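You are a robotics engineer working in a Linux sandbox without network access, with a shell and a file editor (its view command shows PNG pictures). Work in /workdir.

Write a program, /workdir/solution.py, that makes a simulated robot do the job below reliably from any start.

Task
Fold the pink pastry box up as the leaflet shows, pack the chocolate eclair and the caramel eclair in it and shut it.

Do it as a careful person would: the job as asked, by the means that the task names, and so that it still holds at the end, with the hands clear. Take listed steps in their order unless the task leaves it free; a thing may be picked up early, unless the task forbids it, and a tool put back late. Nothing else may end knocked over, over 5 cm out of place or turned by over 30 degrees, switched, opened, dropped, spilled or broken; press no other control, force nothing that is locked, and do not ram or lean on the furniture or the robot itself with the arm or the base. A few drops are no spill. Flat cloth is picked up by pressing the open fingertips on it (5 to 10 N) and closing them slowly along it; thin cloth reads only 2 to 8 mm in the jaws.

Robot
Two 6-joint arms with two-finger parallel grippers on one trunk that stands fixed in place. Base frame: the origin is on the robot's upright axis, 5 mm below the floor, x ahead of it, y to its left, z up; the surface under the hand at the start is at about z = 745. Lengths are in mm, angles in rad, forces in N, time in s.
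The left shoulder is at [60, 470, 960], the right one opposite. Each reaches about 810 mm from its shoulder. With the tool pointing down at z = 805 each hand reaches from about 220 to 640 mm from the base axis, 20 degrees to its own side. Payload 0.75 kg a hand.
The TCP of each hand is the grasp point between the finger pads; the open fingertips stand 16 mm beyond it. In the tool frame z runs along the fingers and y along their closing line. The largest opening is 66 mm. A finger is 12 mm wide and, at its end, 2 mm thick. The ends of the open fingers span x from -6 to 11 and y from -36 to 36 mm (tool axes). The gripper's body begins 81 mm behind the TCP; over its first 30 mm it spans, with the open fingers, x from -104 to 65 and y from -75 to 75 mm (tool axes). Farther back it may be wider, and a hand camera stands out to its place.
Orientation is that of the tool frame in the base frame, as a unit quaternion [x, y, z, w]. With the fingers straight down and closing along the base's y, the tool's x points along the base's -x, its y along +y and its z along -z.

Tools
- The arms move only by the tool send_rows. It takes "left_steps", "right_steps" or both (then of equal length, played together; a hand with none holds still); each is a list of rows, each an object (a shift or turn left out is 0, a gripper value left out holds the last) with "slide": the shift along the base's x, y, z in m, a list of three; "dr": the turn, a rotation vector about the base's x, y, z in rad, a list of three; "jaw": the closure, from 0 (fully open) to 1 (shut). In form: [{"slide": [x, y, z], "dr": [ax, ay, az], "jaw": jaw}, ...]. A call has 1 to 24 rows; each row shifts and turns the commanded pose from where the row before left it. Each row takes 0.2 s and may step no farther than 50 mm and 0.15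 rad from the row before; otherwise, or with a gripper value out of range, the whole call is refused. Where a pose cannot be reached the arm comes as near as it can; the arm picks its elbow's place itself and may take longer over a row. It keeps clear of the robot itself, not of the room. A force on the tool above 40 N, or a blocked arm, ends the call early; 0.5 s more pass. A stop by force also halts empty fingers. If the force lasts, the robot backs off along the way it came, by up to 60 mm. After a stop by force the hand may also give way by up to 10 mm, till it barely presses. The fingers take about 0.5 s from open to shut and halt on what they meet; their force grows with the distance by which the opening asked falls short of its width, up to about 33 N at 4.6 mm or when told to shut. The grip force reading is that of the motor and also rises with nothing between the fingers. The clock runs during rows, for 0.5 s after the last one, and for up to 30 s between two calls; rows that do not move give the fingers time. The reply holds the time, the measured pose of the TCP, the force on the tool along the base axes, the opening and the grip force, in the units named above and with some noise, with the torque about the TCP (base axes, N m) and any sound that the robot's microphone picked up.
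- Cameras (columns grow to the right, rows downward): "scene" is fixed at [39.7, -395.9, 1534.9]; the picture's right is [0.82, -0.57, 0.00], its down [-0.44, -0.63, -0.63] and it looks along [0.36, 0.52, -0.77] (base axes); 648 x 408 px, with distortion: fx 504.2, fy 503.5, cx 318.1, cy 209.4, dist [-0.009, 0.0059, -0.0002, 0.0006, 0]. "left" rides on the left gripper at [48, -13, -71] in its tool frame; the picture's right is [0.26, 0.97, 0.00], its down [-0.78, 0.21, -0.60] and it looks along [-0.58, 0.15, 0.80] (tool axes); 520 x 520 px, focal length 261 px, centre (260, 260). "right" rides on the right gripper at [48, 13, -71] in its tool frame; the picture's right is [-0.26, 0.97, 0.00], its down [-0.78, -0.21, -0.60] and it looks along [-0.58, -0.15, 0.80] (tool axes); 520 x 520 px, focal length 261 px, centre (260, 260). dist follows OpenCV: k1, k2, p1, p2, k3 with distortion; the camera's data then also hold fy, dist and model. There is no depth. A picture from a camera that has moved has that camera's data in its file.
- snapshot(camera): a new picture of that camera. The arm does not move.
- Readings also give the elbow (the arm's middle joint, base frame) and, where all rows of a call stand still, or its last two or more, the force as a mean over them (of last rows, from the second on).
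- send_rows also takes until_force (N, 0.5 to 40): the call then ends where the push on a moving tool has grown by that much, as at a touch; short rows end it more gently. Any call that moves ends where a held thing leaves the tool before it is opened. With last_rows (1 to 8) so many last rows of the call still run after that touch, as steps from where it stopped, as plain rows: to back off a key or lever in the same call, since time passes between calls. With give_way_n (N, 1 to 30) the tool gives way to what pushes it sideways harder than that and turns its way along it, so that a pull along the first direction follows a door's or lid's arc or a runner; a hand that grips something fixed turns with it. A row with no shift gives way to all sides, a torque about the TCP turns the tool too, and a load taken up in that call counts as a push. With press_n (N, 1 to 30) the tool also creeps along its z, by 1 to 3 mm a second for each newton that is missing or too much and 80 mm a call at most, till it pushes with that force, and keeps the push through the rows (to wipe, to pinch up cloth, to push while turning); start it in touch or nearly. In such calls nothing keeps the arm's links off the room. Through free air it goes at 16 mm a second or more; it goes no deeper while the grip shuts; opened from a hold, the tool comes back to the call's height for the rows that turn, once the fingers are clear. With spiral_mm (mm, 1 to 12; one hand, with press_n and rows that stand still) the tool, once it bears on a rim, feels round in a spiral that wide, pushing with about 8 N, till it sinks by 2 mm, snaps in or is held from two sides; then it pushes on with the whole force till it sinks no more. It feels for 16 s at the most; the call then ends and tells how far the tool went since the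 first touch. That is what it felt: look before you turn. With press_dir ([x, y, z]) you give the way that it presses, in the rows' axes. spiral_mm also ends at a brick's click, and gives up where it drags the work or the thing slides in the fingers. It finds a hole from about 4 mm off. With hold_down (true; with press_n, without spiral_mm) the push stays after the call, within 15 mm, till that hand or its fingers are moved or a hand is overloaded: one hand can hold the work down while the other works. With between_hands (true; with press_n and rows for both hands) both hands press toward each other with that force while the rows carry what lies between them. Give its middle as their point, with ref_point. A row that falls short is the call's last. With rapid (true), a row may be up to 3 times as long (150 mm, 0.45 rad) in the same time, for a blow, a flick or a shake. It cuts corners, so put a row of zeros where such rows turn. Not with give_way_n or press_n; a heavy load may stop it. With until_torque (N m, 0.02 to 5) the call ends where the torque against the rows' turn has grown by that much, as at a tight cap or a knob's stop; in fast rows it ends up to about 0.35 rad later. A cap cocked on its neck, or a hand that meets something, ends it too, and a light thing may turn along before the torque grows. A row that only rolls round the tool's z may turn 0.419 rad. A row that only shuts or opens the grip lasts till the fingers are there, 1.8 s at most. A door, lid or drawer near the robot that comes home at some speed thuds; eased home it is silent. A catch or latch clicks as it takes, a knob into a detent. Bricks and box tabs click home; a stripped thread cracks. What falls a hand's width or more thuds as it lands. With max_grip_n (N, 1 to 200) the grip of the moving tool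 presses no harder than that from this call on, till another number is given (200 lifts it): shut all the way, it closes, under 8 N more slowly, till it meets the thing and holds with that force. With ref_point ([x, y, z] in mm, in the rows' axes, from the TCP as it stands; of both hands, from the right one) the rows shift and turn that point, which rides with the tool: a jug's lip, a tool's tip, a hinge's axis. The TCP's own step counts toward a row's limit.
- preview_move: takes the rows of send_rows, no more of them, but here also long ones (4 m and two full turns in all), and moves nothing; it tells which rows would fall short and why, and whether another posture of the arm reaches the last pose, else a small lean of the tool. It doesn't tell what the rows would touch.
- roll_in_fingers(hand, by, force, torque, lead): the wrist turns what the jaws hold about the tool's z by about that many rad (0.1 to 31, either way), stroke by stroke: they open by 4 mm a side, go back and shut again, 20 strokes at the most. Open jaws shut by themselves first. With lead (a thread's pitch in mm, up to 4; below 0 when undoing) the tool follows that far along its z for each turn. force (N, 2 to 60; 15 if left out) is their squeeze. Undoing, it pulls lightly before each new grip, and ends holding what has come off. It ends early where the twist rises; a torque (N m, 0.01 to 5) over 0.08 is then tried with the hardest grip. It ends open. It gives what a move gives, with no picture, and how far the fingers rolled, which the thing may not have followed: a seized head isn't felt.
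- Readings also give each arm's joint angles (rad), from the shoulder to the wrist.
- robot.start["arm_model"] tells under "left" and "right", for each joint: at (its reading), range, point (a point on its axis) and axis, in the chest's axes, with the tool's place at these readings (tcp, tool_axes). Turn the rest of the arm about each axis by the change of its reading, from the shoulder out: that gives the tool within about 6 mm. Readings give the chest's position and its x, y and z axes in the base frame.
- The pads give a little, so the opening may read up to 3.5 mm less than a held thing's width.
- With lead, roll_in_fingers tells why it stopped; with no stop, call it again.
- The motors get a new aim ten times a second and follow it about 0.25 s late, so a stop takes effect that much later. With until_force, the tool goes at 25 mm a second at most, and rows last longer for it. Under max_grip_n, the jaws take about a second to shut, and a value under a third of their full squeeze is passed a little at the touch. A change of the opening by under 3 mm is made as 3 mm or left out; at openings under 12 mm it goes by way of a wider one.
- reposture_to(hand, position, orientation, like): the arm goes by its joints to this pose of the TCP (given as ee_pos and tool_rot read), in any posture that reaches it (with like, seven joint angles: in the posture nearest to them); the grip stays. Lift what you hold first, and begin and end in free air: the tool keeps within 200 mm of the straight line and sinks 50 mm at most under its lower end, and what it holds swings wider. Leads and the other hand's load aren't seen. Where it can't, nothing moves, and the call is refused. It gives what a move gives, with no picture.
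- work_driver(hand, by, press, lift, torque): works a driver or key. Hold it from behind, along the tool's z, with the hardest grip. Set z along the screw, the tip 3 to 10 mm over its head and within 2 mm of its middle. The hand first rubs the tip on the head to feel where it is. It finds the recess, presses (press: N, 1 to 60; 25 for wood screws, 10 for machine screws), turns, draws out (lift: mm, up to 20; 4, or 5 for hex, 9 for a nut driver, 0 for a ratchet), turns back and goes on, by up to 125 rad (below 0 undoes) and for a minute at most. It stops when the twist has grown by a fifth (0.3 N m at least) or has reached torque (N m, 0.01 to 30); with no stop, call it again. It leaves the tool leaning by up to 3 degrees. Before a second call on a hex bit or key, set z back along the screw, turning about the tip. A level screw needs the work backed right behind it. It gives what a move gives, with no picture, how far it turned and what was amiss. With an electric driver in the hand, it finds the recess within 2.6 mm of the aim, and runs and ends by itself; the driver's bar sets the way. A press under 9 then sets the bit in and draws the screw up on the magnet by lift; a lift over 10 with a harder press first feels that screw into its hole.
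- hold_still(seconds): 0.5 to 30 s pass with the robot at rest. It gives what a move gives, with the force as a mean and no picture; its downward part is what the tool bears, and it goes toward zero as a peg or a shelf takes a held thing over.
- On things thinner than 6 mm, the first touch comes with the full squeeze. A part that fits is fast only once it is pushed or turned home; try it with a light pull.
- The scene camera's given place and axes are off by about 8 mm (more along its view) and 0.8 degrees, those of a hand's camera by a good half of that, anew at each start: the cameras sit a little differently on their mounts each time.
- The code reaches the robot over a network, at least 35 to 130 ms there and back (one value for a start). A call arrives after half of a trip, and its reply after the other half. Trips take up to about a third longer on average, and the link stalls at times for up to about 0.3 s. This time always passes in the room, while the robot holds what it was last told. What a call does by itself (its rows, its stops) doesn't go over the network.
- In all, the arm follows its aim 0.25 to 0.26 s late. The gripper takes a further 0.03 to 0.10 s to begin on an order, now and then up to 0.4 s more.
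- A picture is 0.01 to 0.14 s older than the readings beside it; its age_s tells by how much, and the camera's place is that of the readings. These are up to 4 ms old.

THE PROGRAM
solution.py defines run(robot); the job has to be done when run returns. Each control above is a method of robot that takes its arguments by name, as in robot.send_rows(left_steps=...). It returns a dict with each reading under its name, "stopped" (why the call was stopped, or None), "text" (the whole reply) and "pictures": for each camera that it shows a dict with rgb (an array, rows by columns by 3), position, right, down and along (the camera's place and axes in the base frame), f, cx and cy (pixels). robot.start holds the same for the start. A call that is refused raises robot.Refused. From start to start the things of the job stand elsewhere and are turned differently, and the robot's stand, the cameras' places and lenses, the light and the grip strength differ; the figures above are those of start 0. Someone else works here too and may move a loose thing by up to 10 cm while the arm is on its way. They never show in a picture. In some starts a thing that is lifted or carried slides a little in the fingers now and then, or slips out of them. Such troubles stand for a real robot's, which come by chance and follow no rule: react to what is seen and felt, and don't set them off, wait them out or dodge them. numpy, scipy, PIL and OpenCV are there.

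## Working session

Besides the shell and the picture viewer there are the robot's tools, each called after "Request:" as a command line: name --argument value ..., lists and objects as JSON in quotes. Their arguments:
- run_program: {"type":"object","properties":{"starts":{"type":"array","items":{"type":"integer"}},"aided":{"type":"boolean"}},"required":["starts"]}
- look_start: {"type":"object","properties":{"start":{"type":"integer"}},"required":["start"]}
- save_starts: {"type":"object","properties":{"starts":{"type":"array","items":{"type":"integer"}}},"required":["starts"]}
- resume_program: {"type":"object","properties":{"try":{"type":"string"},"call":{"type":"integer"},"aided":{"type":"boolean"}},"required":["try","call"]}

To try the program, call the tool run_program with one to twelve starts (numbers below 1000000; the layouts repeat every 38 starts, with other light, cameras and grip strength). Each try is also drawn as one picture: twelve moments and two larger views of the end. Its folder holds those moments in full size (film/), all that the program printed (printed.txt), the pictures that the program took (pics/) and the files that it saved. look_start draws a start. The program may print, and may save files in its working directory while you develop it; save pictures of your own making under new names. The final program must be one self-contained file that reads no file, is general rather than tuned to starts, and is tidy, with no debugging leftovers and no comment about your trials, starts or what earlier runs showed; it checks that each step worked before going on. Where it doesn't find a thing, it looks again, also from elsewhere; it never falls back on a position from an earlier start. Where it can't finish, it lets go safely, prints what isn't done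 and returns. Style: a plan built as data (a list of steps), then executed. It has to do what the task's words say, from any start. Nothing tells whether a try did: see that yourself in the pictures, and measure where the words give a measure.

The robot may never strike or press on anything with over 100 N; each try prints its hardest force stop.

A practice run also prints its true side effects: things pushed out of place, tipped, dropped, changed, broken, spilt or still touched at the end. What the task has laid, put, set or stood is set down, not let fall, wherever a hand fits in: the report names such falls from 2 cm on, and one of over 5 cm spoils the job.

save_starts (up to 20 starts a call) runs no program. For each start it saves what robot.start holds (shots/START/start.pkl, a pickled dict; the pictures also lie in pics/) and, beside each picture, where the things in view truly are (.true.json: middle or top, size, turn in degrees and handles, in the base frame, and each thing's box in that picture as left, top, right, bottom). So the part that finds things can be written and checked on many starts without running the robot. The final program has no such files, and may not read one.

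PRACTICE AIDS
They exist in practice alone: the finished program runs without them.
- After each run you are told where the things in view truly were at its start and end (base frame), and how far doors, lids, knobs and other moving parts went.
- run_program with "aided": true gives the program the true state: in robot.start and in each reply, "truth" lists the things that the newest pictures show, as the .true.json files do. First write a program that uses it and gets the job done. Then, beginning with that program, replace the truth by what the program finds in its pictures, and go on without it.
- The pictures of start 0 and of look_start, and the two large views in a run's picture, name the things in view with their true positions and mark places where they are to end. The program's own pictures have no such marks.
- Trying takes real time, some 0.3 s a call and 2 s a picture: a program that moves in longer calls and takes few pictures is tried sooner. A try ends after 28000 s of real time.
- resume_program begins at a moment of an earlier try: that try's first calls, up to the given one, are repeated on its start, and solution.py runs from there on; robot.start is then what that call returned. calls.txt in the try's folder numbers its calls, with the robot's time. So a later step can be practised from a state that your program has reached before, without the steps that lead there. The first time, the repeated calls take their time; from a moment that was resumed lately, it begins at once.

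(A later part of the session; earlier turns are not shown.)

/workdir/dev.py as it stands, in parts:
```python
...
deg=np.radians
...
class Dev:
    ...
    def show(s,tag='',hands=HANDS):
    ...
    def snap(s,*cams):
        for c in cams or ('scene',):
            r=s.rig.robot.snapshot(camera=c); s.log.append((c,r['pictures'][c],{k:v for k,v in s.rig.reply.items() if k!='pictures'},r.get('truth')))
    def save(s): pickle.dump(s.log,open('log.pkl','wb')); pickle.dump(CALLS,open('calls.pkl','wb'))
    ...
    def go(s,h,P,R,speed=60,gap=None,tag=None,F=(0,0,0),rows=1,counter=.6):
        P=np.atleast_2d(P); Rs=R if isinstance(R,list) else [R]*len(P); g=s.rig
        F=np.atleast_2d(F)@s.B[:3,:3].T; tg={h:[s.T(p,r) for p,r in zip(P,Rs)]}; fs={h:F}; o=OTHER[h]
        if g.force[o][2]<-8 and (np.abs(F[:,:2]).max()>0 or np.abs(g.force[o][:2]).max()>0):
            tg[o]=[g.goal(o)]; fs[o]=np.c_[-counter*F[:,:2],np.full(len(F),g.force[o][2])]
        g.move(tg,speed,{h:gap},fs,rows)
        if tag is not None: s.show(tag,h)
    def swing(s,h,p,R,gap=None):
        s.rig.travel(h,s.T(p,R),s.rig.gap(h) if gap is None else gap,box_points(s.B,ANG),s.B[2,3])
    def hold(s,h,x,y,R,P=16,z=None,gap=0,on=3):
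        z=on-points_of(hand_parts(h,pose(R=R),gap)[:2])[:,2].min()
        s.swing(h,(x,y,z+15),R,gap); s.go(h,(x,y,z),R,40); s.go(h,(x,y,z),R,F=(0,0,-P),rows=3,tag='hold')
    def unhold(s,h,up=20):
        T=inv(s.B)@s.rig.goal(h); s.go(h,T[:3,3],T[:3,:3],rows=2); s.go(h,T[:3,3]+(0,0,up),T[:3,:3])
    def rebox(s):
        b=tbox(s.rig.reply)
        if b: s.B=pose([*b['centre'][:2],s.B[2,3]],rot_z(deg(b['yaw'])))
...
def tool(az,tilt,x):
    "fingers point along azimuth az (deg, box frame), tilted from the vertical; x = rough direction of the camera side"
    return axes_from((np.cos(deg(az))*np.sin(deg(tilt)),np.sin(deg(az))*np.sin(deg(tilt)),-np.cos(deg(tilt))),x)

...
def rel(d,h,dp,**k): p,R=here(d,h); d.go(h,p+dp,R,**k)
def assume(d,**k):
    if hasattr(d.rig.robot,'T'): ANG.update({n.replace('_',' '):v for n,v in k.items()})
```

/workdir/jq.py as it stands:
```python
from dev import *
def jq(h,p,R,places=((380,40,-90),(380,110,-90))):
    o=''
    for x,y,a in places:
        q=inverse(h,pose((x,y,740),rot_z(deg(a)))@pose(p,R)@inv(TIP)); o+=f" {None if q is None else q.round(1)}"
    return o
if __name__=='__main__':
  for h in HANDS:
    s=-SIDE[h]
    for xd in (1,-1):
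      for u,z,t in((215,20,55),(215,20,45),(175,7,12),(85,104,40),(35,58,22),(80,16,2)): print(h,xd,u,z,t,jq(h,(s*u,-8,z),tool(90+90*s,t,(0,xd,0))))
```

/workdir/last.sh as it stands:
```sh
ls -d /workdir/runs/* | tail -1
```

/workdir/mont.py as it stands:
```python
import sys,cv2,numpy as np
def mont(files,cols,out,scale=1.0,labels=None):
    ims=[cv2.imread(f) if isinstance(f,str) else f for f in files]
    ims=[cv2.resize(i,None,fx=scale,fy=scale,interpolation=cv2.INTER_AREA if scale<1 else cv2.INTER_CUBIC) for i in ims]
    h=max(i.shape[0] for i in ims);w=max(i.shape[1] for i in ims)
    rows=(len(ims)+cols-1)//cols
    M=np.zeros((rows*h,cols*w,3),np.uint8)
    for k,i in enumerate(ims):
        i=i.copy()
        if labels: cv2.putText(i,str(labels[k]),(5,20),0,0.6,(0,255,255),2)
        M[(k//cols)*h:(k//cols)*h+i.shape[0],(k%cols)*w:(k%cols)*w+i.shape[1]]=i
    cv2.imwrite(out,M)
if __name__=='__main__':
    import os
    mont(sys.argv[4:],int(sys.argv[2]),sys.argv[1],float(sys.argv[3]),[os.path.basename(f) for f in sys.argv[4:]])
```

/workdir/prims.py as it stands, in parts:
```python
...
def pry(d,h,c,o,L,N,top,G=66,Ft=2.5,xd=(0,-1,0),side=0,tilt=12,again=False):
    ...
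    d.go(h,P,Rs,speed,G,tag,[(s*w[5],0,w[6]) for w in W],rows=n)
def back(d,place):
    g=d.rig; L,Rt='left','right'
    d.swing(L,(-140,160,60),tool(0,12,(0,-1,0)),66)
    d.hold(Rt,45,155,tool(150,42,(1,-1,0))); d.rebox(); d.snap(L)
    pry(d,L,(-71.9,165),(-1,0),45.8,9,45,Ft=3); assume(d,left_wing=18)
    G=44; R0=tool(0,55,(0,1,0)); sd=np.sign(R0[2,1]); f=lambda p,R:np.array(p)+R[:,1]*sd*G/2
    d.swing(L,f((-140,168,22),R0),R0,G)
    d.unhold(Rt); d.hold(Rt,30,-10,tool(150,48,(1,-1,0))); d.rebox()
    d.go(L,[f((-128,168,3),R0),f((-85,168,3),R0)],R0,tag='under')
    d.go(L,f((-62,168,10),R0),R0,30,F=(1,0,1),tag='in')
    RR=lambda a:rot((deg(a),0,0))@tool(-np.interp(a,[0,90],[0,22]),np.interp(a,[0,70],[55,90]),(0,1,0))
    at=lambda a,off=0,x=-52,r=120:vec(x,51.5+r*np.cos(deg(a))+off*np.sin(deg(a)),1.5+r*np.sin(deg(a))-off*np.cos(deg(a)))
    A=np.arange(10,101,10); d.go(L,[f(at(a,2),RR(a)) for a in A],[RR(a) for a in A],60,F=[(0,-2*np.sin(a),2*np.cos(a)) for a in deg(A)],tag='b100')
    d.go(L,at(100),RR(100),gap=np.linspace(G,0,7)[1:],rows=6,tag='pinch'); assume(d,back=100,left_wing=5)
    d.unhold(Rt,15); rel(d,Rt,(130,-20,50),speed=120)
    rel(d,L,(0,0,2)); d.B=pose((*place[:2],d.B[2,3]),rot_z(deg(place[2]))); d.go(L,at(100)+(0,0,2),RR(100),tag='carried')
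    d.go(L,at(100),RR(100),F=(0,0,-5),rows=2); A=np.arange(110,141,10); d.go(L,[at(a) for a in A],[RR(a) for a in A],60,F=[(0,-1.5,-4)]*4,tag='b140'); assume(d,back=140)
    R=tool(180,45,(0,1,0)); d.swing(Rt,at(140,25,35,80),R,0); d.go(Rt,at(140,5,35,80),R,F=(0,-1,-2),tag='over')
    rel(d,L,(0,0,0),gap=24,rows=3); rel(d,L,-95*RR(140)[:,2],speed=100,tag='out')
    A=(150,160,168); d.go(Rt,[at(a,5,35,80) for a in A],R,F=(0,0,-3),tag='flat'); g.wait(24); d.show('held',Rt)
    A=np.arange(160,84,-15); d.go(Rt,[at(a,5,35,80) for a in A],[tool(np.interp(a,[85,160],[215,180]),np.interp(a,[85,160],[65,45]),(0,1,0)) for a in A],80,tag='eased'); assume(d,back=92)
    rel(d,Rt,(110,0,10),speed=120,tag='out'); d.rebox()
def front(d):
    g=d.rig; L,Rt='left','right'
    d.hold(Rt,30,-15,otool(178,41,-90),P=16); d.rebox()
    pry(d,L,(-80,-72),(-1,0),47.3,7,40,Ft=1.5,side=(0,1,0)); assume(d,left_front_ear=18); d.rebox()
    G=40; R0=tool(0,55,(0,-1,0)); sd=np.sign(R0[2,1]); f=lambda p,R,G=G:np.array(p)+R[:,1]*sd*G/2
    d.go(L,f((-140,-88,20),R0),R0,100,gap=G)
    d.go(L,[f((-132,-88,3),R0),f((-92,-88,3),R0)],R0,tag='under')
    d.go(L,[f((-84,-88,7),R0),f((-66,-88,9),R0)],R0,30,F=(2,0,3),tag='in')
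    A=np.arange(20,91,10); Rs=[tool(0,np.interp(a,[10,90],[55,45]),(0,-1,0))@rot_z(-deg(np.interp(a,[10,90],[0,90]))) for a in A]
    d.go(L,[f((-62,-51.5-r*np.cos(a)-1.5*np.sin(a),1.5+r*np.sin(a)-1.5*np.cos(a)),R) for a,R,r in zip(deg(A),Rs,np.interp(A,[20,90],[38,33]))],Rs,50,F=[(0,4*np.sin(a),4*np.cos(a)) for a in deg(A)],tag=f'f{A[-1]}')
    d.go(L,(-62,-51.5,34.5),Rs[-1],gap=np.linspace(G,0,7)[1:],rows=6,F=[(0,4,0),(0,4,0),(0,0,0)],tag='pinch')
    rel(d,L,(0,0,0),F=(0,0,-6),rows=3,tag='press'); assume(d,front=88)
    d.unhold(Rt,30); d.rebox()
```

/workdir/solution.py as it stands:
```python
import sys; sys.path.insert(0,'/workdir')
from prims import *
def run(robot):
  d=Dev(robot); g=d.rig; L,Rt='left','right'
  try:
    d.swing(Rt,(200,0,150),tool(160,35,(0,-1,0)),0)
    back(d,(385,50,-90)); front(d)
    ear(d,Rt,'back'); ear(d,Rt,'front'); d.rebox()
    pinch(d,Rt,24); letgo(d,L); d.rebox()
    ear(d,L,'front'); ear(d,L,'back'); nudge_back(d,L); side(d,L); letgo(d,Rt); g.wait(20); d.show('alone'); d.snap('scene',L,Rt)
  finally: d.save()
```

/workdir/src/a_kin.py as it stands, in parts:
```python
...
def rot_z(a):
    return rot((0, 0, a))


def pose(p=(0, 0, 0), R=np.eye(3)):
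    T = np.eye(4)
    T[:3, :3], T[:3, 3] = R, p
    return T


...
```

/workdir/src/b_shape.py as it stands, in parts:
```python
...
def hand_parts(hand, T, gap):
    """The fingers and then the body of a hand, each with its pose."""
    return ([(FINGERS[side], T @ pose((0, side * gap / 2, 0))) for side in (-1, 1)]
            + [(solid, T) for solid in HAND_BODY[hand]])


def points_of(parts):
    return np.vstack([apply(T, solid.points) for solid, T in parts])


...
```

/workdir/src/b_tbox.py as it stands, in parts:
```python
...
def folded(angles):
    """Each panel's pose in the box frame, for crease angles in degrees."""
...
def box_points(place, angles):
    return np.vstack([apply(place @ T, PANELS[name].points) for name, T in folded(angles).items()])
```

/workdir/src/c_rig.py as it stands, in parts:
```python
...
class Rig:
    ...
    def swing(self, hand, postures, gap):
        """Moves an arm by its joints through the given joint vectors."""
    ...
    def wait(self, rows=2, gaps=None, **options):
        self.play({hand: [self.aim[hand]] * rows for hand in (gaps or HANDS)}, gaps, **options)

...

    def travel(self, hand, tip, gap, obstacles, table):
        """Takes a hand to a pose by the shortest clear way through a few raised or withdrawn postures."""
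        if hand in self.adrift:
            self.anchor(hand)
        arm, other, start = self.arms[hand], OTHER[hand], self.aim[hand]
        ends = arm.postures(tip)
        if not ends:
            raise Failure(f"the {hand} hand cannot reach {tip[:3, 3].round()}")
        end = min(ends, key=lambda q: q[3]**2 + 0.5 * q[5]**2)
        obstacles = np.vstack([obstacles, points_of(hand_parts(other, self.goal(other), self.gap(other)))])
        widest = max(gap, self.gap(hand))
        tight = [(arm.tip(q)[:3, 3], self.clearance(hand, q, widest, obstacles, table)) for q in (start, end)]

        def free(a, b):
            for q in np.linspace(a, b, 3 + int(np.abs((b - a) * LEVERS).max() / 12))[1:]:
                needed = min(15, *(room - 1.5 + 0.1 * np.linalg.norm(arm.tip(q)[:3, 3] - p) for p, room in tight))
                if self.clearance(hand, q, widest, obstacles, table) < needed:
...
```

```bash
cd /workdir && cat > /tmp/t.py <<'E'
import sys; sys.path.insert(0,'/workdir')
from jq import *
at=lambda a,off=0,x=-52,r=120:vec(x,51.5+r*np.cos(deg(a))+off*np.sin(deg(a)),1.5+r*np.sin(deg(a))-off*np.cos(deg(a)))
for xd in (1,-1):
  for az in (-22,0,-40):
    print('xd',xd,'az',az)
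    RR=lambda a:rot((deg(a),0,0))@tool(np.interp(a,[0,90],[0,az]),np.interp(a,[0,70],[55,90]),(0,xd,0))
    for a in (0,30,60,90,110,130,150,170): print(a,jq('left',at(a),RR(a),((385,50,-90),)))
E
python3 /tmp/t.py
```

```text
xd 1 az -22
0  [0.4 1.1 1.2 1.2 0.9 2.7]
30  [0.3 0.9 1.4 1.6 1.  1.9]
60  [0.3 0.8 1.5 1.6 1.2 1.3]
90  [0.4 0.6 1.8 1.6 1.  0.8]
110  [0.5 0.5 2.1 2.  1.  0.1]
130  [ 0.6  0.6  2.3  2.3  1.1 -0.5]
150  [ 0.7  0.7  2.3  2.6  1.3 -1. ]
170  [ 0.7  1.   2.3  2.7  1.6 -1.5]
xd 1 az 0
0  [0.4 1.1 1.2 1.2 0.9 2.7]
30  [0.4 0.9 1.5 1.8 1.  1.7]
60  [0.4 0.9 1.6 1.9 1.3 1.1]
90  [0.4 0.8 1.8 1.9 1.4 0.5]
110  [0.4 0.8 2.  2.  1.4 0. ]
130  [ 0.5  0.8  2.1  2.   1.5 -0.5]
150  [ 0.5  0.9  2.1  2.1  1.5 -0.9]
170  [ 0.5  1.   2.1  2.1  1.5 -1.4]
xd 1 az -40
0  [0.4 1.1 1.2 1.2 0.9 2.7]
30  [0.3 1.  1.3 1.4 1.1 2.1]
60  [0.4 0.8 1.4 1.3 1.2 1.6]
90  [0.5 0.5 1.8 1.2 0.8 1.2]
110  [0.6 0.4 2.1 1.8 0.5 0.4]
130  [ 0.8  0.4  2.3  2.7  0.7 -0.6]
150  [ 0.9  0.6  2.4  3.1  1.1 -1.2]
170  [ 1.   1.   2.3 -3.   1.6 -1.4]
xd -1 az -22
0  [ 0.4  1.1  1.1  1.2  1.  -0.4]
30  [ 0.3  1.   1.4  1.6  1.  -1.2]
60  [ 0.3  0.8  1.5  1.6  1.2 -1.8]
90  [ 0.4  0.6  1.8  1.6  1.  -2.4]
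110  [ 0.5  0.5  2.1  2.   0.9 -3. ]
130  [0.6 0.6 2.3 2.3 1.1 2.6]
150  [0.7 0.7 2.4 2.6 1.3 2.1]
170  [0.8 1.  2.3 2.7 1.6 1.7]
xd -1 az 0
0  [ 0.4  1.1  1.1  1.2  1.  -0.4]
30  [ 0.4  0.9  1.5  1.8  1.  -1.4]
60  [ 0.3  0.9  1.6  1.9  1.3 -2. ]
90  [ 0.4  0.8  1.8  1.9  1.4 -2.7]
110  [ 0.4  0.8  2.   2.   1.4 -3.1]
130  [0.5 0.8 2.1 2.  1.5 2.7]
150  [0.5 0.9 2.1 2.1 1.5 2.2]
170  [0.5 1.  2.1 2.1 1.6 1.8]
xd -1 az -40
0  [ 0.4  1.1  1.1  1.2  1.  -0.4]
30  [ 0.3  1.   1.3  1.4  1.1 -1. ]
60  [ 0.4  0.8  1.4  1.3  1.2 -1.5]
90  [ 0.5  0.5  1.8  1.2  0.8 -1.9]
110  [ 0.6  0.4  2.1  1.8  0.5 -2.7]
130  [0.8 0.4 2.3 2.7 0.7 2.5]
150  [0.9 0.6 2.4 3.1 1.1 2. ]
170  [ 1.   1.   2.3 -3.   1.6  1.7]
```

```bash
cd /workdir && python3 - <<'E'
import re
s=open('src/c_rig.py').read()
s=s.replace("def travel(self, hand, tip, gap, obstacles, table):","def travel(self, hand, tip, gap, obstacles, table, wrist=0):")
s=s.replace("end = min(ends, key=lambda q: q[3]**2 + 0.5 * q[5]**2)","end = min(ends, key=lambda q: (q[4] * wrist < 0, q[3]**2 + 0.5 * q[5]**2))")
open('src/c_rig.py','w').write(s)
s=open('dev.py').read()
s=s.replace("def swing(s,h,p,R,gap=None):","def swing(s,h,p,R,gap=None,wrist=0):").replace("box_points(s.B,ANG),s.B[2,3])","box_points(s.B,ANG),s.B[2,3],wrist)")
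open('dev.py','w').write(s)
s=open('prims.py').read()
s=s.replace("d.swing(L,f((-140,168,22),R0),R0,G)","d.swing(L,f((-140,168,22),R0),R0,G,1)")
open('prims.py','w').write(s)
E
python3 fake.py 36 2>&1 | tail -20
```

```text
  CLEAR box 90 (-1.8, 'right wing') before   CLEAR box 105 (-
  CLEAR box 105 (-5.1, 'right wing') before   CLEAR box 120 (-
  CLEAR box 120 (-6.3, 'right wing') before   CLEAR box 135 (-
  CLEAR box 135 (-6.2, 'right wing') before   CLEAR box 150 (-
  CLEAR box 150 (-2.9, 'right wing') before right front ear 75
  CLEAR box 135 (-6.2, 'right wing') before   CLEAR box 120 (-
  CLEAR box 120 (-6.3, 'right wing') before   CLEAR box 105 (-
  CLEAR box 105 (-5.1, 'right wing') before   CLEAR box 90 (-1
  CLEAR box 90 (-1.8, 'right wing') before right front ear 60
  CLEAR box 90 (-2.6, 'left wing') before   CLEAR box 105 (-
  CLEAR box 105 (-8.0, 'left wing') before   CLEAR box 120 (-
  CLEAR box 120 (-9.2, 'left wing') before   CLEAR box 135 (-
  CLEAR box 135 (-9.1, 'left wing') before   CLEAR box 150 (-
  CLEAR box 150 (-6.6, 'left wing') before left front ear 75 
  CLEAR box 135 (-9.1, 'left wing') before   CLEAR box 120 (-
  CLEAR box 120 (-9.2, 'left wing') before   CLEAR box 105 (-
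  CLEAR box 105 (-8.0, 'left wing') before   CLEAR box 90 (-2
  CLEAR box 90 (-2.6, 'left wing') before left front ear 60 
last: alone t=233 l[-79.5 -14.8 94.9] e[0.5 0.2 4.9] F[0 1 0] g0 r[23.9 -51.7 72.1] e[-0.1 -0.2 -4.9] F[-0
```

Request:
run_program --starts '[36]' --aided true

```text
start 36: the program crashed; ended at 77 s after 42 calls; force stops 0; side effects: pastry box on the floor; picture: runs/033_start36/film.png
truly, at the start (base frame, mm): pink pastry box middle [356.0, 6.0, 735.0], turned -98.0 degrees; chocolate eclair middle [464.0, -342.0, 750.0], turned 168.0 degrees; pink pastry box inside top [360.0, 6.0, 736.0], turned -98.0 degrees; caramel eclair middle [477.0, -267.0, 750.0], turned 172.0 degrees; pink pastry box front wall middle [278.0, 16.0, 735.0], turned to 0.0 degrees (shut 90.0, open 0.0); pink pastry box back wall middle [435.0, -4.0, 735.0], turned to -0.0 degrees (shut 90.0, open 0.0); pink pastry box left outer wall middle [371.0, 116.0, 735.0], turned to -0.0 degrees (shut 90.0, open 0.0); pink pastry box left front ear middle [293.0, 118.0, 735.0], turned to -0.0 degrees (shut 90.0, open 0.0); pink pastry box left back ear middle [447.0, 97.0, 735.0], turned to 0.0 degrees (shut 90.0, open 0.0); pink pastry box right outer wall middle [341.0, -104.0, 735.0], turned to -0.0 degrees (shut 90.0, open 0.0); pink pastry box left wall top middle [375.0, 147.0, 735.0], turned to -0.0 degrees (shut 90.0, open 0.0); pink pastry box right front ear middle [266.0, -85.0, 735.0], turned to -0.0 degrees (shut 90.0, open 0.0); pink pastry box right back ear middle [420.0, -106.0, 735.0], turned to 0.0 degrees (shut 90.0, open 0.0); pink pastry box right wall top middle [337.0, -135.0, 735.0], turned to -0.0 degrees (shut 90.0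, open 0.0); pink pastry box left inner wall middle [379.0, 176.0, 735.0], turned to -0.0 degrees (shut 90.0, open 0.0); pink pastry box lid middle [511.0, -15.0, 735.0], turned to -0.0 degrees (shut 90.0, open 0.0)
truly, at the end (base frame, mm): chocolate eclair middle [464.0, -342.0, 750.0], turned 168.0 degrees; caramel eclair middle [477.0, -267.0, 750.0], turned 172.0 degrees; white eclair tray middle [471.0, -304.0, 737.0], turned 80.0 degrees
truly, parts that move: pink pastry box front wall turns from 90 (shut) to 0 (open) degrees: 0 at the start, 0 to 1.1 on the way, 1 at the end; pink pastry box back wall turns from 90 (shut) to 0 (open) degrees: -0 at the start, -0 to 138 on the way, 85 at the end; pink pastry box left outer wall turns from 90 (shut) to 0 (open) degrees: -0 at the start, -0 to 0.2 on the way, -0 at the end; pink pastry box left front ear turns from 90 (shut) to 0 (open) degrees: -0 at the start, -0 to 0.1 on the way, 0.1 at the end; pink pastry box left back ear turns from 90 (shut) to 0 (open) degrees: 0 at the start, -4 to 0 on the way, -1.1 at the end; pink pastry box right outer wall turns from 90 (shut) to 0 (open) degrees: -0 at the start, -0 to 0.1 on the way, 0 at the end; pink pastry box left wall top turns from 90 (shut) to 0 (open) degrees: -0 at the start, -0 to -0 on the way, 0 at the end; pink pastry box right front ear turns from 90 (shut) to 0 (open) degrees: -0 at the start, -0 to 0.1 on the way, 0.1 at the end
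Traceback (most recent call last):
  File "solution.py", line 7, in run
    back(d,(385,50,-90)); front(d)
                          ~~~~~^^^
  File "/workdir/prims.py", line 78, in front
    d.hold(Rt,30,-15,otool(178,41,-90),P=16); d.rebox()
    ~~~~~~^^^^^^^^^^^^^^^^^^^^^^^^^^^^^^^^^^
  File "/workdir/dev.py", line 57, in hold
    s.swing(h,(x,y,z+15),R,gap); s.go(h,(x,y,z),R,40); s.go(h,(x,y,z),R,F=(0,0,-P),rows=3,tag='hold')
    ~~~~~~~^^^^^^^^^^^^^^^^^^^^
  File "/workdir/dev.py", line 54, in swing
    s.rig.travel(h,s.T(p,R),s.rig.gap(h) if gap is None else gap,box_points(s.B,ANG),s.B[2,3],wrist)
    ~~~~~~~~~~~~^^^^^^^^^^^^^^^^^^^^^^^^^^^^^^^^^^^^^^^^^^^^^^^^^^^^^^^^^^^^^^^^^^^^^^^^^^^^^^^^^^^^
  File "/workdir/src/c_rig.py", line 194, in travel
    return self.swing(hand, [nodes[i] for i in route[1:]], gap)
           ~~~~~~~~~~^^^^^^^^^^^^^^^^^^^^^^^^^^^^^^^^^^^^^^^^^^
  File "/workdir/src/c_rig.py", line 148, in swing
    self.play({hand: path[1:]}, {hand: gap})
    ~~~~~~~~~^^^^^^^^^^^^^^^^^^^^^^^^^^^^^^^
  File "/workdir/dev.py", line 75, in play
    _play(g,paths,gaps,forces,**kw)
    ~~~~~^^^^^^^^^^^^^^^^^^^^^^^^^^
  File "/workdir/src/c_rig.py", line 101, in play
    first += self.rows_done()
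             ~~~~~~~~~~~~~~^^
  File "/workdir/src/c_rig.py", line 115, in rows_done
    raise Failure("a move fell short")
dev.Failure: a move fell short
```

```bash
cd /workdir && cat $(./last.sh)/out.txt
```

```text
hold t=12 r[44 156 6.7] e[-1 1 0.1] F[6 -4 18] g0 box[-1 1 2] -98/0
push z0=0.0 t=17 l[-86 164.7 7.2] e[-0.6 -0.3 0.3] F[-12 -2 3] g66
a10 t=18 l[-86 164.9 12.3] e[-1.3 -0.1 -2.6] F[-9 2 -2] g66 lw=6
a43 t=20 l[-71.3 165 41.5] e[1.8 -0 3.3] F[-9 6 10] g66 lw=48
off t=21 l[-93.3 164.3 25.8] e[0.2 -0.7 -0.8] F[7 12 -3] g66 lw=21
hold t=34 r[28.9 -8.9 7.7] e[-1.1 1.1 0.7] F[4 -0 17] g0
under t=36 l[-74.4 167.6 20.9] e[-2 -0.4 -0.2] F[-3 -7 3] g44 lw=24
in t=38 l[-51.5 169.7 27.9] e[-2.1 1.7 -0.1] F[-4 -8 3] g44 B=6 lid=3 lw=32
b100 t=42 l[-53 11.6 115.4] e[-1 0.6 -0.8] F[3 8 -6] g44 B=97 lid=5 lw=21
pinch t=44 l[-52.9 31.1 119.7] e[-0.9 0.4 -0 ] F[-3 -5 2] g2 box[-2 -1 2] -95/0 lw=4
carried t=50 l[-50.9 29.4 121.8] e[1.1 -1.3 0.1] F[3 4 -4] g2 box[-2 -12 2] -90/1 B=90 lid=7 lw=8
b140 t=53 l[-50.1 -43.4 79.1] e[1.9 -3 0.5] F[1 2 6] g2 box[0 -6 2] -91/0 B=136
over t=60 r[35.8 -8 55.5] e[0.8 -1.4 -1.2] F[-0 2 4] g0 lbe=-4 lid=4 rbe=-4
out t=62 l[-139 -66.3 102.4] e[1.1 1.4 0.9] F[1 3 -6] g24 box[-34 -96 2] -86/0 B=92 lbe=-1 lw=14 rbe=-1
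flat t=64 r[37.5 -28.5 17.7] e[2.5 -2.8 -5.3] F[-0 0 2] g0 box[-34 -108 2] -91/0 lid=2
held t=69 r[37.7 -28.8 17.4] e[2.7 -3.1 -5.6] F[-0 -1 2] g0
eased t=72 r[34.3 63.3 81.7] e[-0.7 -0.1 1 ] F[6 -10 3] g0 box[-33 -113 2] -88/0 B=86
out t=73 r[144.8 63.1 89.9] e[-0.2 -0.4 -0.8] F[-4 7 -5] g0
  CLEAR hands/stand/table [108. -18.  32.]
  REPLY right hand out of reach, approached as far as the arm can : row 14 (row 14: the arm would meet the robot's body; short by 25.0 mm and 0.0 rad)
  REPLY heard : thud, thud
```

```bash
cd /workdir && python3 - <<'E'
s=open('prims.py').read()
a=s.index('def back(d,place):'); b=s.index('def front(d):')
s=s[:a]+'''def back(d,place):
    g=d.rig; L,Rt='left','right'; n='left wing'
    d.swing(L,(-140,160,60),tool(0,12,(0,-1,0)),66)
    d.hold(Rt,45,155,tool(150,42,(1,-1,0))); d.rebox(); d.snap(L)
    pry(d,L,(-71.9,165),(-1,0),45.8,9,55,Ft=3); assume(d,left_wing=22)
    G=40; R0=tool(0,50,(0,1,0)); sd=np.sign(R0[2,1]); f=lambda p,R:np.array(p)+R[:,1]*sd*G/2
    d.swing(L,f((-135,165,22),R0),R0,G,1)
    d.unhold(Rt); d.hold(Rt,60,-22,tool(140,50,(1,-1,0))); d.rebox()
    d.go(L,[f((-125,165,4),R0),f((-90,165,3),R0)],R0,tag='under')
    grip=pose((-84,165,1.5),tool(0,90,(0,1,0)))
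    def on(W,**k):
        T=[folded({'back':a,n:w})[n]@grip for a,w in W]; d.go(L,[t[:3,3] for t in T],[t[:3,:3] for t in T],**k)
    on([(0,45)],gap=np.linspace(G,0,7)[1:],rows=6,tag='pinch')
    for A in np.array_split(np.arange(10,121,10),3): on([(a,np.interp(a,[0,110],[45,-28])) for a in A],tag=f'b{A[-1]}')
    d.unhold(Rt,10); rel(d,Rt,(110,-50,50),speed=120)
    on([(a,-28) for a in(130,140,150)],F=(0,0,-2),tag='b150'); on([(a,-28) for a in(160,168)],F=(0,0,-3),tag='b168'); g.wait(24); d.show('held',L)
    on([(a,np.interp(a,[130,160],[-5,-28])) for a in np.arange(160,119,-10)],F=(0,0,-1),tag='b120'); on([(110,-5),(100,-5),(95,-5)],tag='b95')
    d.B=pose((*place[:2],d.B[2,3]),rot_z(deg(place[2]))); on([(95,-5)],tag='carried')
    rel(d,L,(0,0,0),gap=40,rows=4,tag='open'); rel(d,L,(-55,0,0),tag='out'); assume(d,back=93,left_wing=-5); d.rebox()
'''+s[b:]
open('prims.py','w').write(s)
E
python3 fake.py 36 2>&1 | tail -20
```

```text
  CLEAR hands/stand/table [173. -18.   1.] before held t=53 l[-83.2 
  CLEAR hands/stand/table [165. -18. -16.] before b120 t=55 l[-83.7 
  CLEAR hands/stand/table [210. -18. -13.] before b95 t=57 l[-83.6 4
  CLEAR hands/stand/table [246. -18.  -6.] before carried t=58 l[-83
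  CLEAR hands/stand/table [262. -18.  -6.] before open t=60 l[-83.6 
  CLEAR hands/stand/table [267. -18.  -6.] before out t=61 l[-138.6 
  CLEAR hands/stand/table [126. -12.  -6.] before   CLEAR hands/stan
  CLEAR hands/stand/table [122.  74.  -6.] before   CLEAR hands/stan
  CLEAR hands/stand/table [122.  74.  -6.] before hold t=68 r[37.1 -
  CLEAR hands/stand/table [65. 74. -3.] before push z0=2.9 t=75 l
  CLEAR box 90 (-3.3, 'right wing') before   CLEAR box 105 (-
  CLEAR box 105 (-6.7, 'right wing') before   CLEAR box 120 (-
  CLEAR box 120 (-8.4, 'right wing') before   CLEAR box 135 (-
  CLEAR box 135 (-7.3, 'right wing') before   CLEAR box 150 (-
  CLEAR box 150 (-4.8, 'right wing') before right front ear 75
  CLEAR box 135 (-7.3, 'right wing') before   CLEAR box 120 (-
  CLEAR box 120 (-8.4, 'right wing') before   CLEAR box 105 (-
  CLEAR box 105 (-6.7, 'right wing') before   CLEAR box 90 (-3
  CLEAR box 90 (-3.3, 'right wing') before right front ear 60
last: alone t=228 l[-79.5 -14.8 94.9] e[0.5 0.2 4.9] F[0 1 0] g0 r[23.9 -51.7 72.1] e[-0.1 -0.2 -4.9] F[-0
```

```bash
cd /workdir && python3 - <<'E'
s=open('prims.py').read()
s=s.replace("grip=pose((-84,165,1.5),tool(0,90,(0,1,0)))","grip=pose((-85,168,1.5),tool(-18,90,(0,1,0)))").replace("rel(d,Rt,(110,-50,50),speed=120)","d.go(Rt,(190,0,70),tool(170,45,(0,-1,0)),120)")
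open('prims.py','w').write(s)
E
python3 fake.py 36 2>&1 | grep -v "CLEAR box" | tail -20
cat > solution.py <<'E'
import sys; sys.path.insert(0,'/workdir')
from prims import *
def run(robot):
  d=Dev(robot); g=d.rig; L,Rt='left','right'
  try:
    d.swing(Rt,(200,0,150),tool(160,35,(0,-1,0)),0)
    back(d,(385,50,-90)); front(d)
  finally: d.save()
E
```

```text
last: alone t=230 l[-79.5 -14.8 94.9] e[0.5 0.2 4.9] F[0 1 0] g0 r[23.9 -51.7 72.1] e[-0.1 -0.2 -4.9] F[-0
```

Request:
run_program --starts '[36]' --aided true

```text
start 36: the program crashed; ended at 94 s after 51 calls; force stops 1, the hardest at 40 N; side effects: pastry box is still touched; picture: runs/034_start36/film.png
truly, at the start (base frame, mm): pink pastry box middle [356.0, 6.0, 735.0], turned -98.0 degrees; chocolate eclair middle [464.0, -342.0, 750.0], turned 168.0 degrees; pink pastry box inside top [360.0, 6.0, 736.0], turned -98.0 degrees; caramel eclair middle [477.0, -267.0, 750.0], turned 172.0 degrees; pink pastry box front wall middle [278.0, 16.0, 735.0], turned to 0.0 degrees (shut 90.0, open 0.0); pink pastry box back wall middle [435.0, -4.0, 735.0], turned to -0.0 degrees (shut 90.0, open 0.0); pink pastry box left outer wall middle [371.0, 116.0, 735.0], turned to -0.0 degrees (shut 90.0, open 0.0); pink pastry box left front ear middle [293.0, 118.0, 735.0], turned to -0.0 degrees (shut 90.0, open 0.0); pink pastry box left back ear middle [447.0, 97.0, 735.0], turned to 0.0 degrees (shut 90.0, open 0.0); pink pastry box right outer wall middle [341.0, -104.0, 735.0], turned to -0.0 degrees (shut 90.0, open 0.0); pink pastry box left wall top middle [375.0, 147.0, 735.0], turned to -0.0 degrees (shut 90.0, open 0.0); pink pastry box right front ear middle [266.0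, -85.0, 735.0], turned to -0.0 degrees (shut 90.0, open 0.0); pink pastry box right back ear middle [420.0, -106.0, 735.0], turned to 0.0 degrees (shut 90.0, open 0.0); pink pastry box right wall top middle [337.0, -135.0, 735.0], turned to -0.0 degrees (shut 90.0, open 0.0); pink pastry box left inner wall middle [379.0, 176.0, 735.0], turned to -0.0 degrees (shut 90.0, open 0.0); pink pastry box lid middle [511.0, -15.0, 735.0], turned to -0.0 degrees (shut 90.0, open 0.0)
truly, at the end (base frame, mm): pink pastry box middle [372.0, 51.0, 735.0], turned -90.0 degrees; chocolate eclair middle [464.0, -342.0, 750.0], turned 168.0 degrees; pink pastry box inside top [376.0, 51.0, 736.0], turned -90.0 degrees; caramel eclair middle [477.0, -267.0, 750.0], turned 172.0 degrees; pink pastry box left front ear middle [294.0, 153.0, 740.0], turned to 14.2 degrees (shut 90.0, open 0.0); pink pastry box front wall middle [293.0, 51.0, 735.0], turned to 0.0 degrees (shut 90.0, open 0.0); pink pastry box right outer wall middle [372.0, -60.0, 735.0], turned to 0.7 degrees (shut 90.0, open 0.0); pink pastry box back wall middle [427.0, 51.0, 762.0], turned to 82.2 degrees (shut 90.0, open 0.0); pink pastry box right front ear middle [294.0, -51.0, 735.0], turned to 0.7 degrees (shut 90.0, open 0.0); pink pastry box left outer wall middle [372.0, 162.0, 735.0], turned to 0.0 degrees (shut 90.0, open 0.0); pink pastry box left wall top middle [372.0, 193.0, 735.0], turned to -0.0 degrees (shut 90.0, open 0.0); pink pastry box right back ear middle [431.0, -51.0, 760.0], turned to -11.5 degrees (shut 90.0, open 0.0); pink pastry box left inner wall middle [372.0, 223.0, 735.0], turned to -0.0 degrees (shut 90.0, open 0.0); pink pastry box right wall top middle [372.0, -91.0, 735.0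], turned to 0.0 degrees (shut 90.0, open 0.0); pink pastry box lid middle [426.0, 51.0, 839.0], turned to 13.2 degrees (shut 90.0, open 0.0); pink pastry box right inner wall middle [372.0, -121.0, 736.0], turned to 0.0 degrees (shut 90.0, open 0.0)
truly, parts that move: pink pastry box front wall turns from 90 (shut) to 0 (open) degrees: 0 at the start, 0 to 0.1 on the way, 0 at the end; pink pastry box back wall turns from 90 (shut) to 0 (open) degrees: -0 at the start, -0 to 114.2 on the way, 82.2 at the end; pink pastry box left outer wall turns from 90 (shut) to 0 (open) degrees: -0 at the start, -0 to 0.1 on the way, 0 at the end; pink pastry box left front ear turns from 90 (shut) to 0 (open) degrees: -0 at the start, -0 to 38.2 on the way, 14.2 at the end; pink pastry box left back ear turns from 90 (shut) to 0 (open) degrees: 0 at the start, -27.8 to 0 on the way, -11.5 at the end; pink pastry box right outer wall turns from 90 (shut) to 0 (open) degrees: -0 at the start, -0 to 0.9 on the way, 0.7 at the end; pink pastry box left wall top turns from 90 (shut) to 0 (open) degrees: -0 at the start, -0 to -0 on the way, -0 at the end; pink pastry box right front ear turns from 90 (shut) to 0 (open) degrees: -0 at the start, -0 to 0.7 on the way, 0.7 at the end
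Traceback (most recent call last):
  File "solution.py", line 7, in run
    back(d,(385,50,-90)); front(d)
                          ~~~~~^^^
  File "/workdir/prims.py", line 79, in front
    d.go(L,[f((-132,-88,3),R0),f((-92,-88,3),R0)],R0,tag='under')
    ~~~~^^^^^^^^^^^^^^^^^^^^^^^^^^^^^^^^^^^^^^^^^^^^^^^^^^^^^^^^^
  File "/workdir/dev.py", line 51, in go
    g.move(tg,speed,{h:gap},fs,rows)
    ~~~~~~^^^^^^^^^^^^^^^^^^^^^^^^^^
  File "/workdir/src/c_rig.py", line 137, in move
    self.play({hand: self.line(hand, poses, speed, count) for hand, poses in targets.items()}, gaps, forces)
    ~~~~~~~~~^^^^^^^^^^^^^^^^^^^^^^^^^^^^^^^^^^^^^^^^^^^^^^^^^^^^^^^^^^^^^^^^^^^^^^^^^^^^^^^^^^^^^^^^^^^^^^^
  File "/workdir/dev.py", line 75, in play
    _play(g,paths,gaps,forces,**kw)
    ~~~~~^^^^^^^^^^^^^^^^^^^^^^^^^^
  File "/workdir/src/c_rig.py", line 101, in play
    first += self.rows_done()
             ~~~~~~~~~~~~~~^^
  File "/workdir/src/c_rig.py", line 113, in rows_done
    raise Failure(why)
dev.Failure: stopped in row 5 (left hand): the force on the tool passed its limit at 40 N (the readings are from after the stop); the commanded pose is now the measured one
```

```bash
cd /workdir && cat $(./last.sh)/out.txt
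```

```text
hold t=12 r[43.9 156.1 6.6] e[-1.1 1.1 0 ] F[2 -2 20] g0 box[-1 1 2] -97/0
push z0=0.4 t=17 l[-83.3 163.3 7 ] e[2.2 -1.7 -0.2] F[-15 -11 1] g66
a10 t=18 l[-82.5 163.9 16.3] e[2.2 -1.1 1.1] F[-5 8 -3] g66 lw=12
a55 t=20 l[-49.4 154.6 48.1] e[16.5 -10.4 3.4] F[-7 -12 0] g66 lw=25
off t=22 l[-93.4 164.3 29.2] e[0 -0.7 -1.2] F[7 13 -2] g66
hold t=35 r[58.1 -21.3 8 ] e[-1.9 0.7 1 ] F[4 0 19] g0
under t=37 l[-78.8 165.1 19.2] e[-1.7 0.1 0.9] F[-3 -8 3] g40
pinch t=39 l[-80.6 168.9 11.2] e[0.6 0.9 0.4] F[-4 -13 4] g2 lw=44
b40 t=41 l[-87.6 138.6 74.3] e[-3.3 0.5 -5.3] F[3 10 -6] g2 box[-1 -1 2] -97/0 B=34 lid=6 lw=19
b80 t=43 l[-87.6 75.9 114.3] e[-2.7 2.3 -1.6] F[0 10 -5] g2 B=73 lw=-8
b120 t=46 l[-84.5 0.7 108.8] e[-1 2.1 3.3] F[3 7 -2] g2 B=114 lw=-28
b150 t=52 l[-82.7 -43.2 71.3] e[0.8 3.1 6.2] F[-2 0 10] g2 box[1 -3 2] -99/0 lbe=-4 lid=13 lw=-26 rbe=-4
b168 t=53 l[-81.4 -54.8 41.4] e[2.1 6.4 9.7] F[-2 3 12] g3 box[3 -3 2] -99/0 lbe=-13 lid=35 rbe=-13
held t=58 l[-81.4 -57.3 38.2] e[2 3.8 6.5] F[1 3 8] g3 lbe=-28 lid=30 rbe=-28
b120 t=61 l[-84.5 -5.8 105.3] e[0.5 -0 2.4] F[-0 -1 0] g2 box[-0 3 2] -93/0 lbe=-12 lid=9 lw=-9 rbe=-12
b95 t=63 l[-85.1 42.3 120.2] e[-0.1 -0.2 2.6] F[-1 -6 4] g2 box[4 1 3] -90/1 B=84 lid=12 lw=-12
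carried t=64 l[-84.3 41.7 119.1] e[0.7 -0.7 1.4] F[2 4 -3] g2 box[-1 -13 3] -90/1 lw=-5
open t=66 l[-85.2 41.5 118.3] e[-0.2 -1 0.6] F[2 4 -3] g40
out t=68 l[-139.6 41.7 116.5] e[0.3 -0.7 -1.2] F[2 4 -4] g40
hold t=78 r[30.1 -15.2 3.8] e[0.1 -0.2 -0.5] F[5 -4 19] g0
push z0=1.2 t=86 l[-94.5 -72.2 8.3] e[0.5 -0.2 0.2] F[-9 -3 5] g66
a10 t=88 l[-94 -72 14.4] e[0.4 0 -1.6] F[-6 -0 -4] g66 lfe=7
a39 t=89 l[-84.7 -72.1 37.8] e[0 -0.1 0.3] F[-7 -2 -1] g66 lfe=38
off t=90 l[-102 -71 27.7] e[1 1 2.2] F[4 4 -3] g66 lfe=14
  REPLY stops so far : 1, the hardest at 40 N
  REPLY stopped in row 5 (left hand) : the force on the tool passed its limit at 40 N (the readings are from after the stop); the commanded pose is now the measured one
```

```bash
cd /workdir && cat > calls.py <<'E'
import sys
from dev import *
C=pickle.load(open(f'runs/{sys.argv[1]}/calls.pkl','rb')); h=sys.argv[2]
for c in C[int(sys.argv[3]):]:
    r=c[0]; print(round(r['time_s'],1),np.round(r[h+'_ee_pos']),np.delete(r[h+'_joint angles'],2),c[2][h],r[h+'_ft_force'])
E
python3 calls.py 034_start36 left -8; python3 mont.py v/a.png 1 1 $(ls runs/034_start36/film/* | tail -1)
```

```text
84.2 [306. 160. 764.] [0.82 0.46 2.07 0.38 0.47 0.56] [0.82 0.45 2.07 0.37 0.47 0.57] [-2.8, 3.9, 2.8]
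85.2 [306. 158. 760.] [0.82 0.47 2.06 0.38 0.45 0.56] [0.82 0.48 2.06 0.38 0.45 0.56] [-5.8, 8.7, 11.4]
86.4 [305. 151. 760.] [0.84 0.48 2.04 0.36 0.47 0.58] [0.83 0.48 2.04 0.37 0.46 0.58] [-3.2, 8.9, 4.7]
87.8 [306. 150. 766.] [0.84 0.47 2.04 0.36 0.48 0.59] [0.83 0.46 2.04 0.36 0.48 0.6 ] [-0.4, 6.0, -4.4]
89.0 [305. 141. 790.] [0.85 0.41 2.01 0.31 0.54 0.66] [0.85 0.42 2.01 0.32 0.55 0.65] [-1.6, 6.6, -1.4]
90.4 [306. 159. 779.] [0.82 0.41 2.07 0.36 0.5  0.57] [0.82 0.42 2.07 0.35 0.5  0.58] [3.8, -3.6, -3.2]
92.4 [298. 201. 778.] [ 0.44  0.52  2.46  1.98  0.88 -1.39] [ 0.44  0.52  2.46  1.97  0.89 -1.39] [1.6, -0.5, 1.6]
94.0 [300. 179. 761.] [ 0.51  0.6   2.4   2.07  0.89 -1.41] [ 0.59  0.61  2.35  2.12  0.85 -1.38] [0.7, -3.5, -0.6]
```

View /workdir/runs/034_start36/film.png

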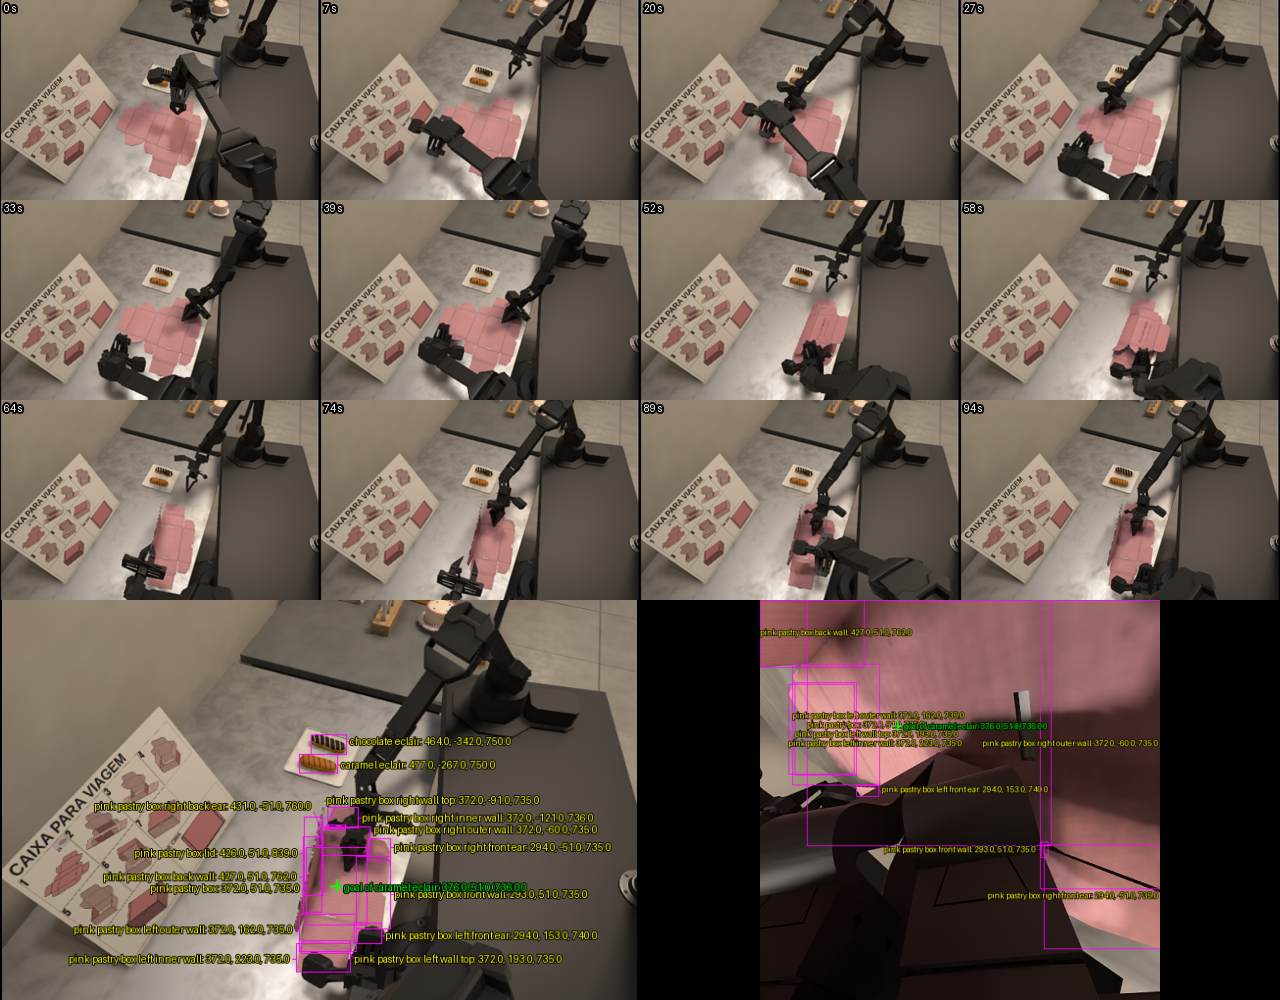

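```bash
cd /workdir && ls runs/034_start36/film runs/034_start36; tail -3 runs/034_start36/calls.txt | cut -c1-600; python3 calls.py 022_start36 left -14 | head -8; python3 - <<'E'
from dev import *
C=pickle.load(open('runs/034_start36/calls.pkl','rb')); cal=pickle.load(open('cal.pkl','rb'))
a=Arm('left'); vars(a).update(cal[36,'left']); B=pose((372,51,cal[36][2,3]),rot_z(deg(-90))); print(a.offsets,B[2,3])
for c in C[-3:]:
    T=inv(B)@a.tip(np.delete(c[0]['left_joint angles'],2)); g=c[0]['left_finger_gap']
    print(T[:3,3],g,[round(points_of([p])[:,2].min(),1) for p in hand_parts('left',T,g)],c[0]['left_moment'])
E
```

```text
runs/034_start36:
calls.pkl
calls.txt
film
film.png
log.pkl
out.txt
pics
printed.txt
solution.py

runs/034_start36/film:
00_0s.png
01_7s.png
02_20s.png
03_27s.png
04_33s.png
05_39s.png
06_52s.png
07_58s.png
08_64s.png
09_74s.png
10_89s.png
11_94s.png
49 90.4 s send_rows
50 92.4 s send_rows
51 94.0 s send_rows
93.2 [314. 141. 776.] [0.82 0.47 1.98 0.37 0.55 0.48] [0.82 0.47 1.97 0.35 0.56 0.49] [-0.4, 5.6, -4.5]
94.4 [313. 132. 791.] [0.84 0.45 1.95 0.33 0.6  0.54] [0.84 0.45 1.95 0.33 0.6  0.54] [-1.7, 6.4, -0.9]
95.6 [315. 151. 791.] [0.81 0.42 2.   0.34 0.59 0.48] [0.8  0.42 2.   0.35 0.58 0.48] [3.8, -3.9, -3.0]
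97.6 [312. 194. 780.] [ 0.41  0.55  2.35  1.77  0.89 -1.27] [ 0.41  0.55  2.34  1.77  0.89 -1.28] [0.7, -0.1, 1.9]
98.5 [311. 186. 764.] [ 0.44  0.61  2.32  1.82  0.9  -1.32] [ 0.44  0.62  2.32  1.83  0.89 -1.33] [-2.2, 1.6, 3.3]
99.9 [309. 148. 763.] [ 0.56  0.63  2.26  1.92  0.86 -1.28] [ 0.56  0.63  2.26  1.92  0.85 -1.28] [-3.3, 2.2, 2.8]
101.5 [307. 125. 769.] [ 0.62  0.61  2.22  1.94  0.81 -1.21] [ 0.64  0.62  2.22  1.96  0.82 -1.23] [-1.5, 9.1, -6.9]
103.5 [324. 122. 777.] [ 0.62  0.58  2.16  1.8   0.73 -0.47] [ 0.63  0.57  2.16  1.81  0.73 -0.46] [-5.2, 8.1, -6.8]
[ 0.02  0.   -0.01 -0.06  0.01  0.01] 733.0
[-101.41  -70.82   28.38] 65.7 [np.float64(35.5), np.float64(20.8), np.float64(101.7), np.float64(112.9), np.float64(126.3), np.float64(126.1), np.float64(167.8)] [0.12, 0.12, -0.02]
[-128.33  -88.13   35.61] 39.9 [np.float64(51.9), np.float64(17.7), np.float64(26.6), np.float64(85.0), np.float64(72.0), np.float64(78.2), np.float64(96.0)] [0.18, -0.02, -0.02]
[-106.35  -87.64   18.92] 39.5 [np.float64(35.1), np.float64(1.0), np.float64(8.8), np.float64(67.9), np.float64(53.4), np.float64(60.2), np.float64(77.9)] [0.09, -0.02, 0.08]
```

```bash
cd /workdir && python3 - <<'E'
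import pickle,numpy as np
C=pickle.load(open('runs/034_start36/calls.pkl','rb'))
for k,v in C[-1][0].items():
    if k!='truth': print(k,v)
from PIL import Image
im=Image.open('runs/034_start36/film/11_94s.png'); print(im.size); im.crop((340,250,520,408)).resize((900,790),Image.BICUBIC).save('v/a.png')
E
```

```text
stopped stopped in row 5 (left hand): the force on the tool passed its limit at 40 N (the readings are from after the stop); the commanded pose is now the measured one
time_s 94.0
left_ee_pos [299.6, 179.1, 761.4]
left_tool_rot [-0.038, 0.886, -0.462, 0.015]
left_ft_force [0.7, -3.5, -0.6]
left_moment [0.09, -0.02, 0.08]
left_finger_gap 39.5
left_grip_force 0.1
left_joint angles [0.511, 0.604, 0.0, 2.4, 2.068, 0.89, -1.414]
left_elbow [251.0, 363.0, 1173.0]
right_ee_pos [348.5, 11.4, 743.3]
right_tool_rot [0.941, 0.018, 0.016, -0.339]
right_ft_force [-1.2, -2.3, 5.2]
right_moment [0.01, -0.11, -0.08]
right_finger_gap 0.0
right_grip_force 25.7
right_joint angles [0.892, 0.81, 0.0, 1.62, -1.871, -0.417, -0.271]
right_elbow [221.9, -268.9, 1123.8]
left joints allow a turn about the tool's z of [1.571, -4.363]
right joints allow a turn about the tool's z of [3.316, -2.793]
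chest position [-0.2, -0.3, 959.9]
chest axes [[1.0, 0.0, 0.0001], [0.0, 1.0, 0.0001], [-0.0001, -0.0001, 1.0]]
stops so far 1, the hardest at 40 N
stopped in row 5 (left hand) the force on the tool passed its limit at 40 N (the readings are from after the stop); the commanded pose is now the measured one
(640, 400)
```

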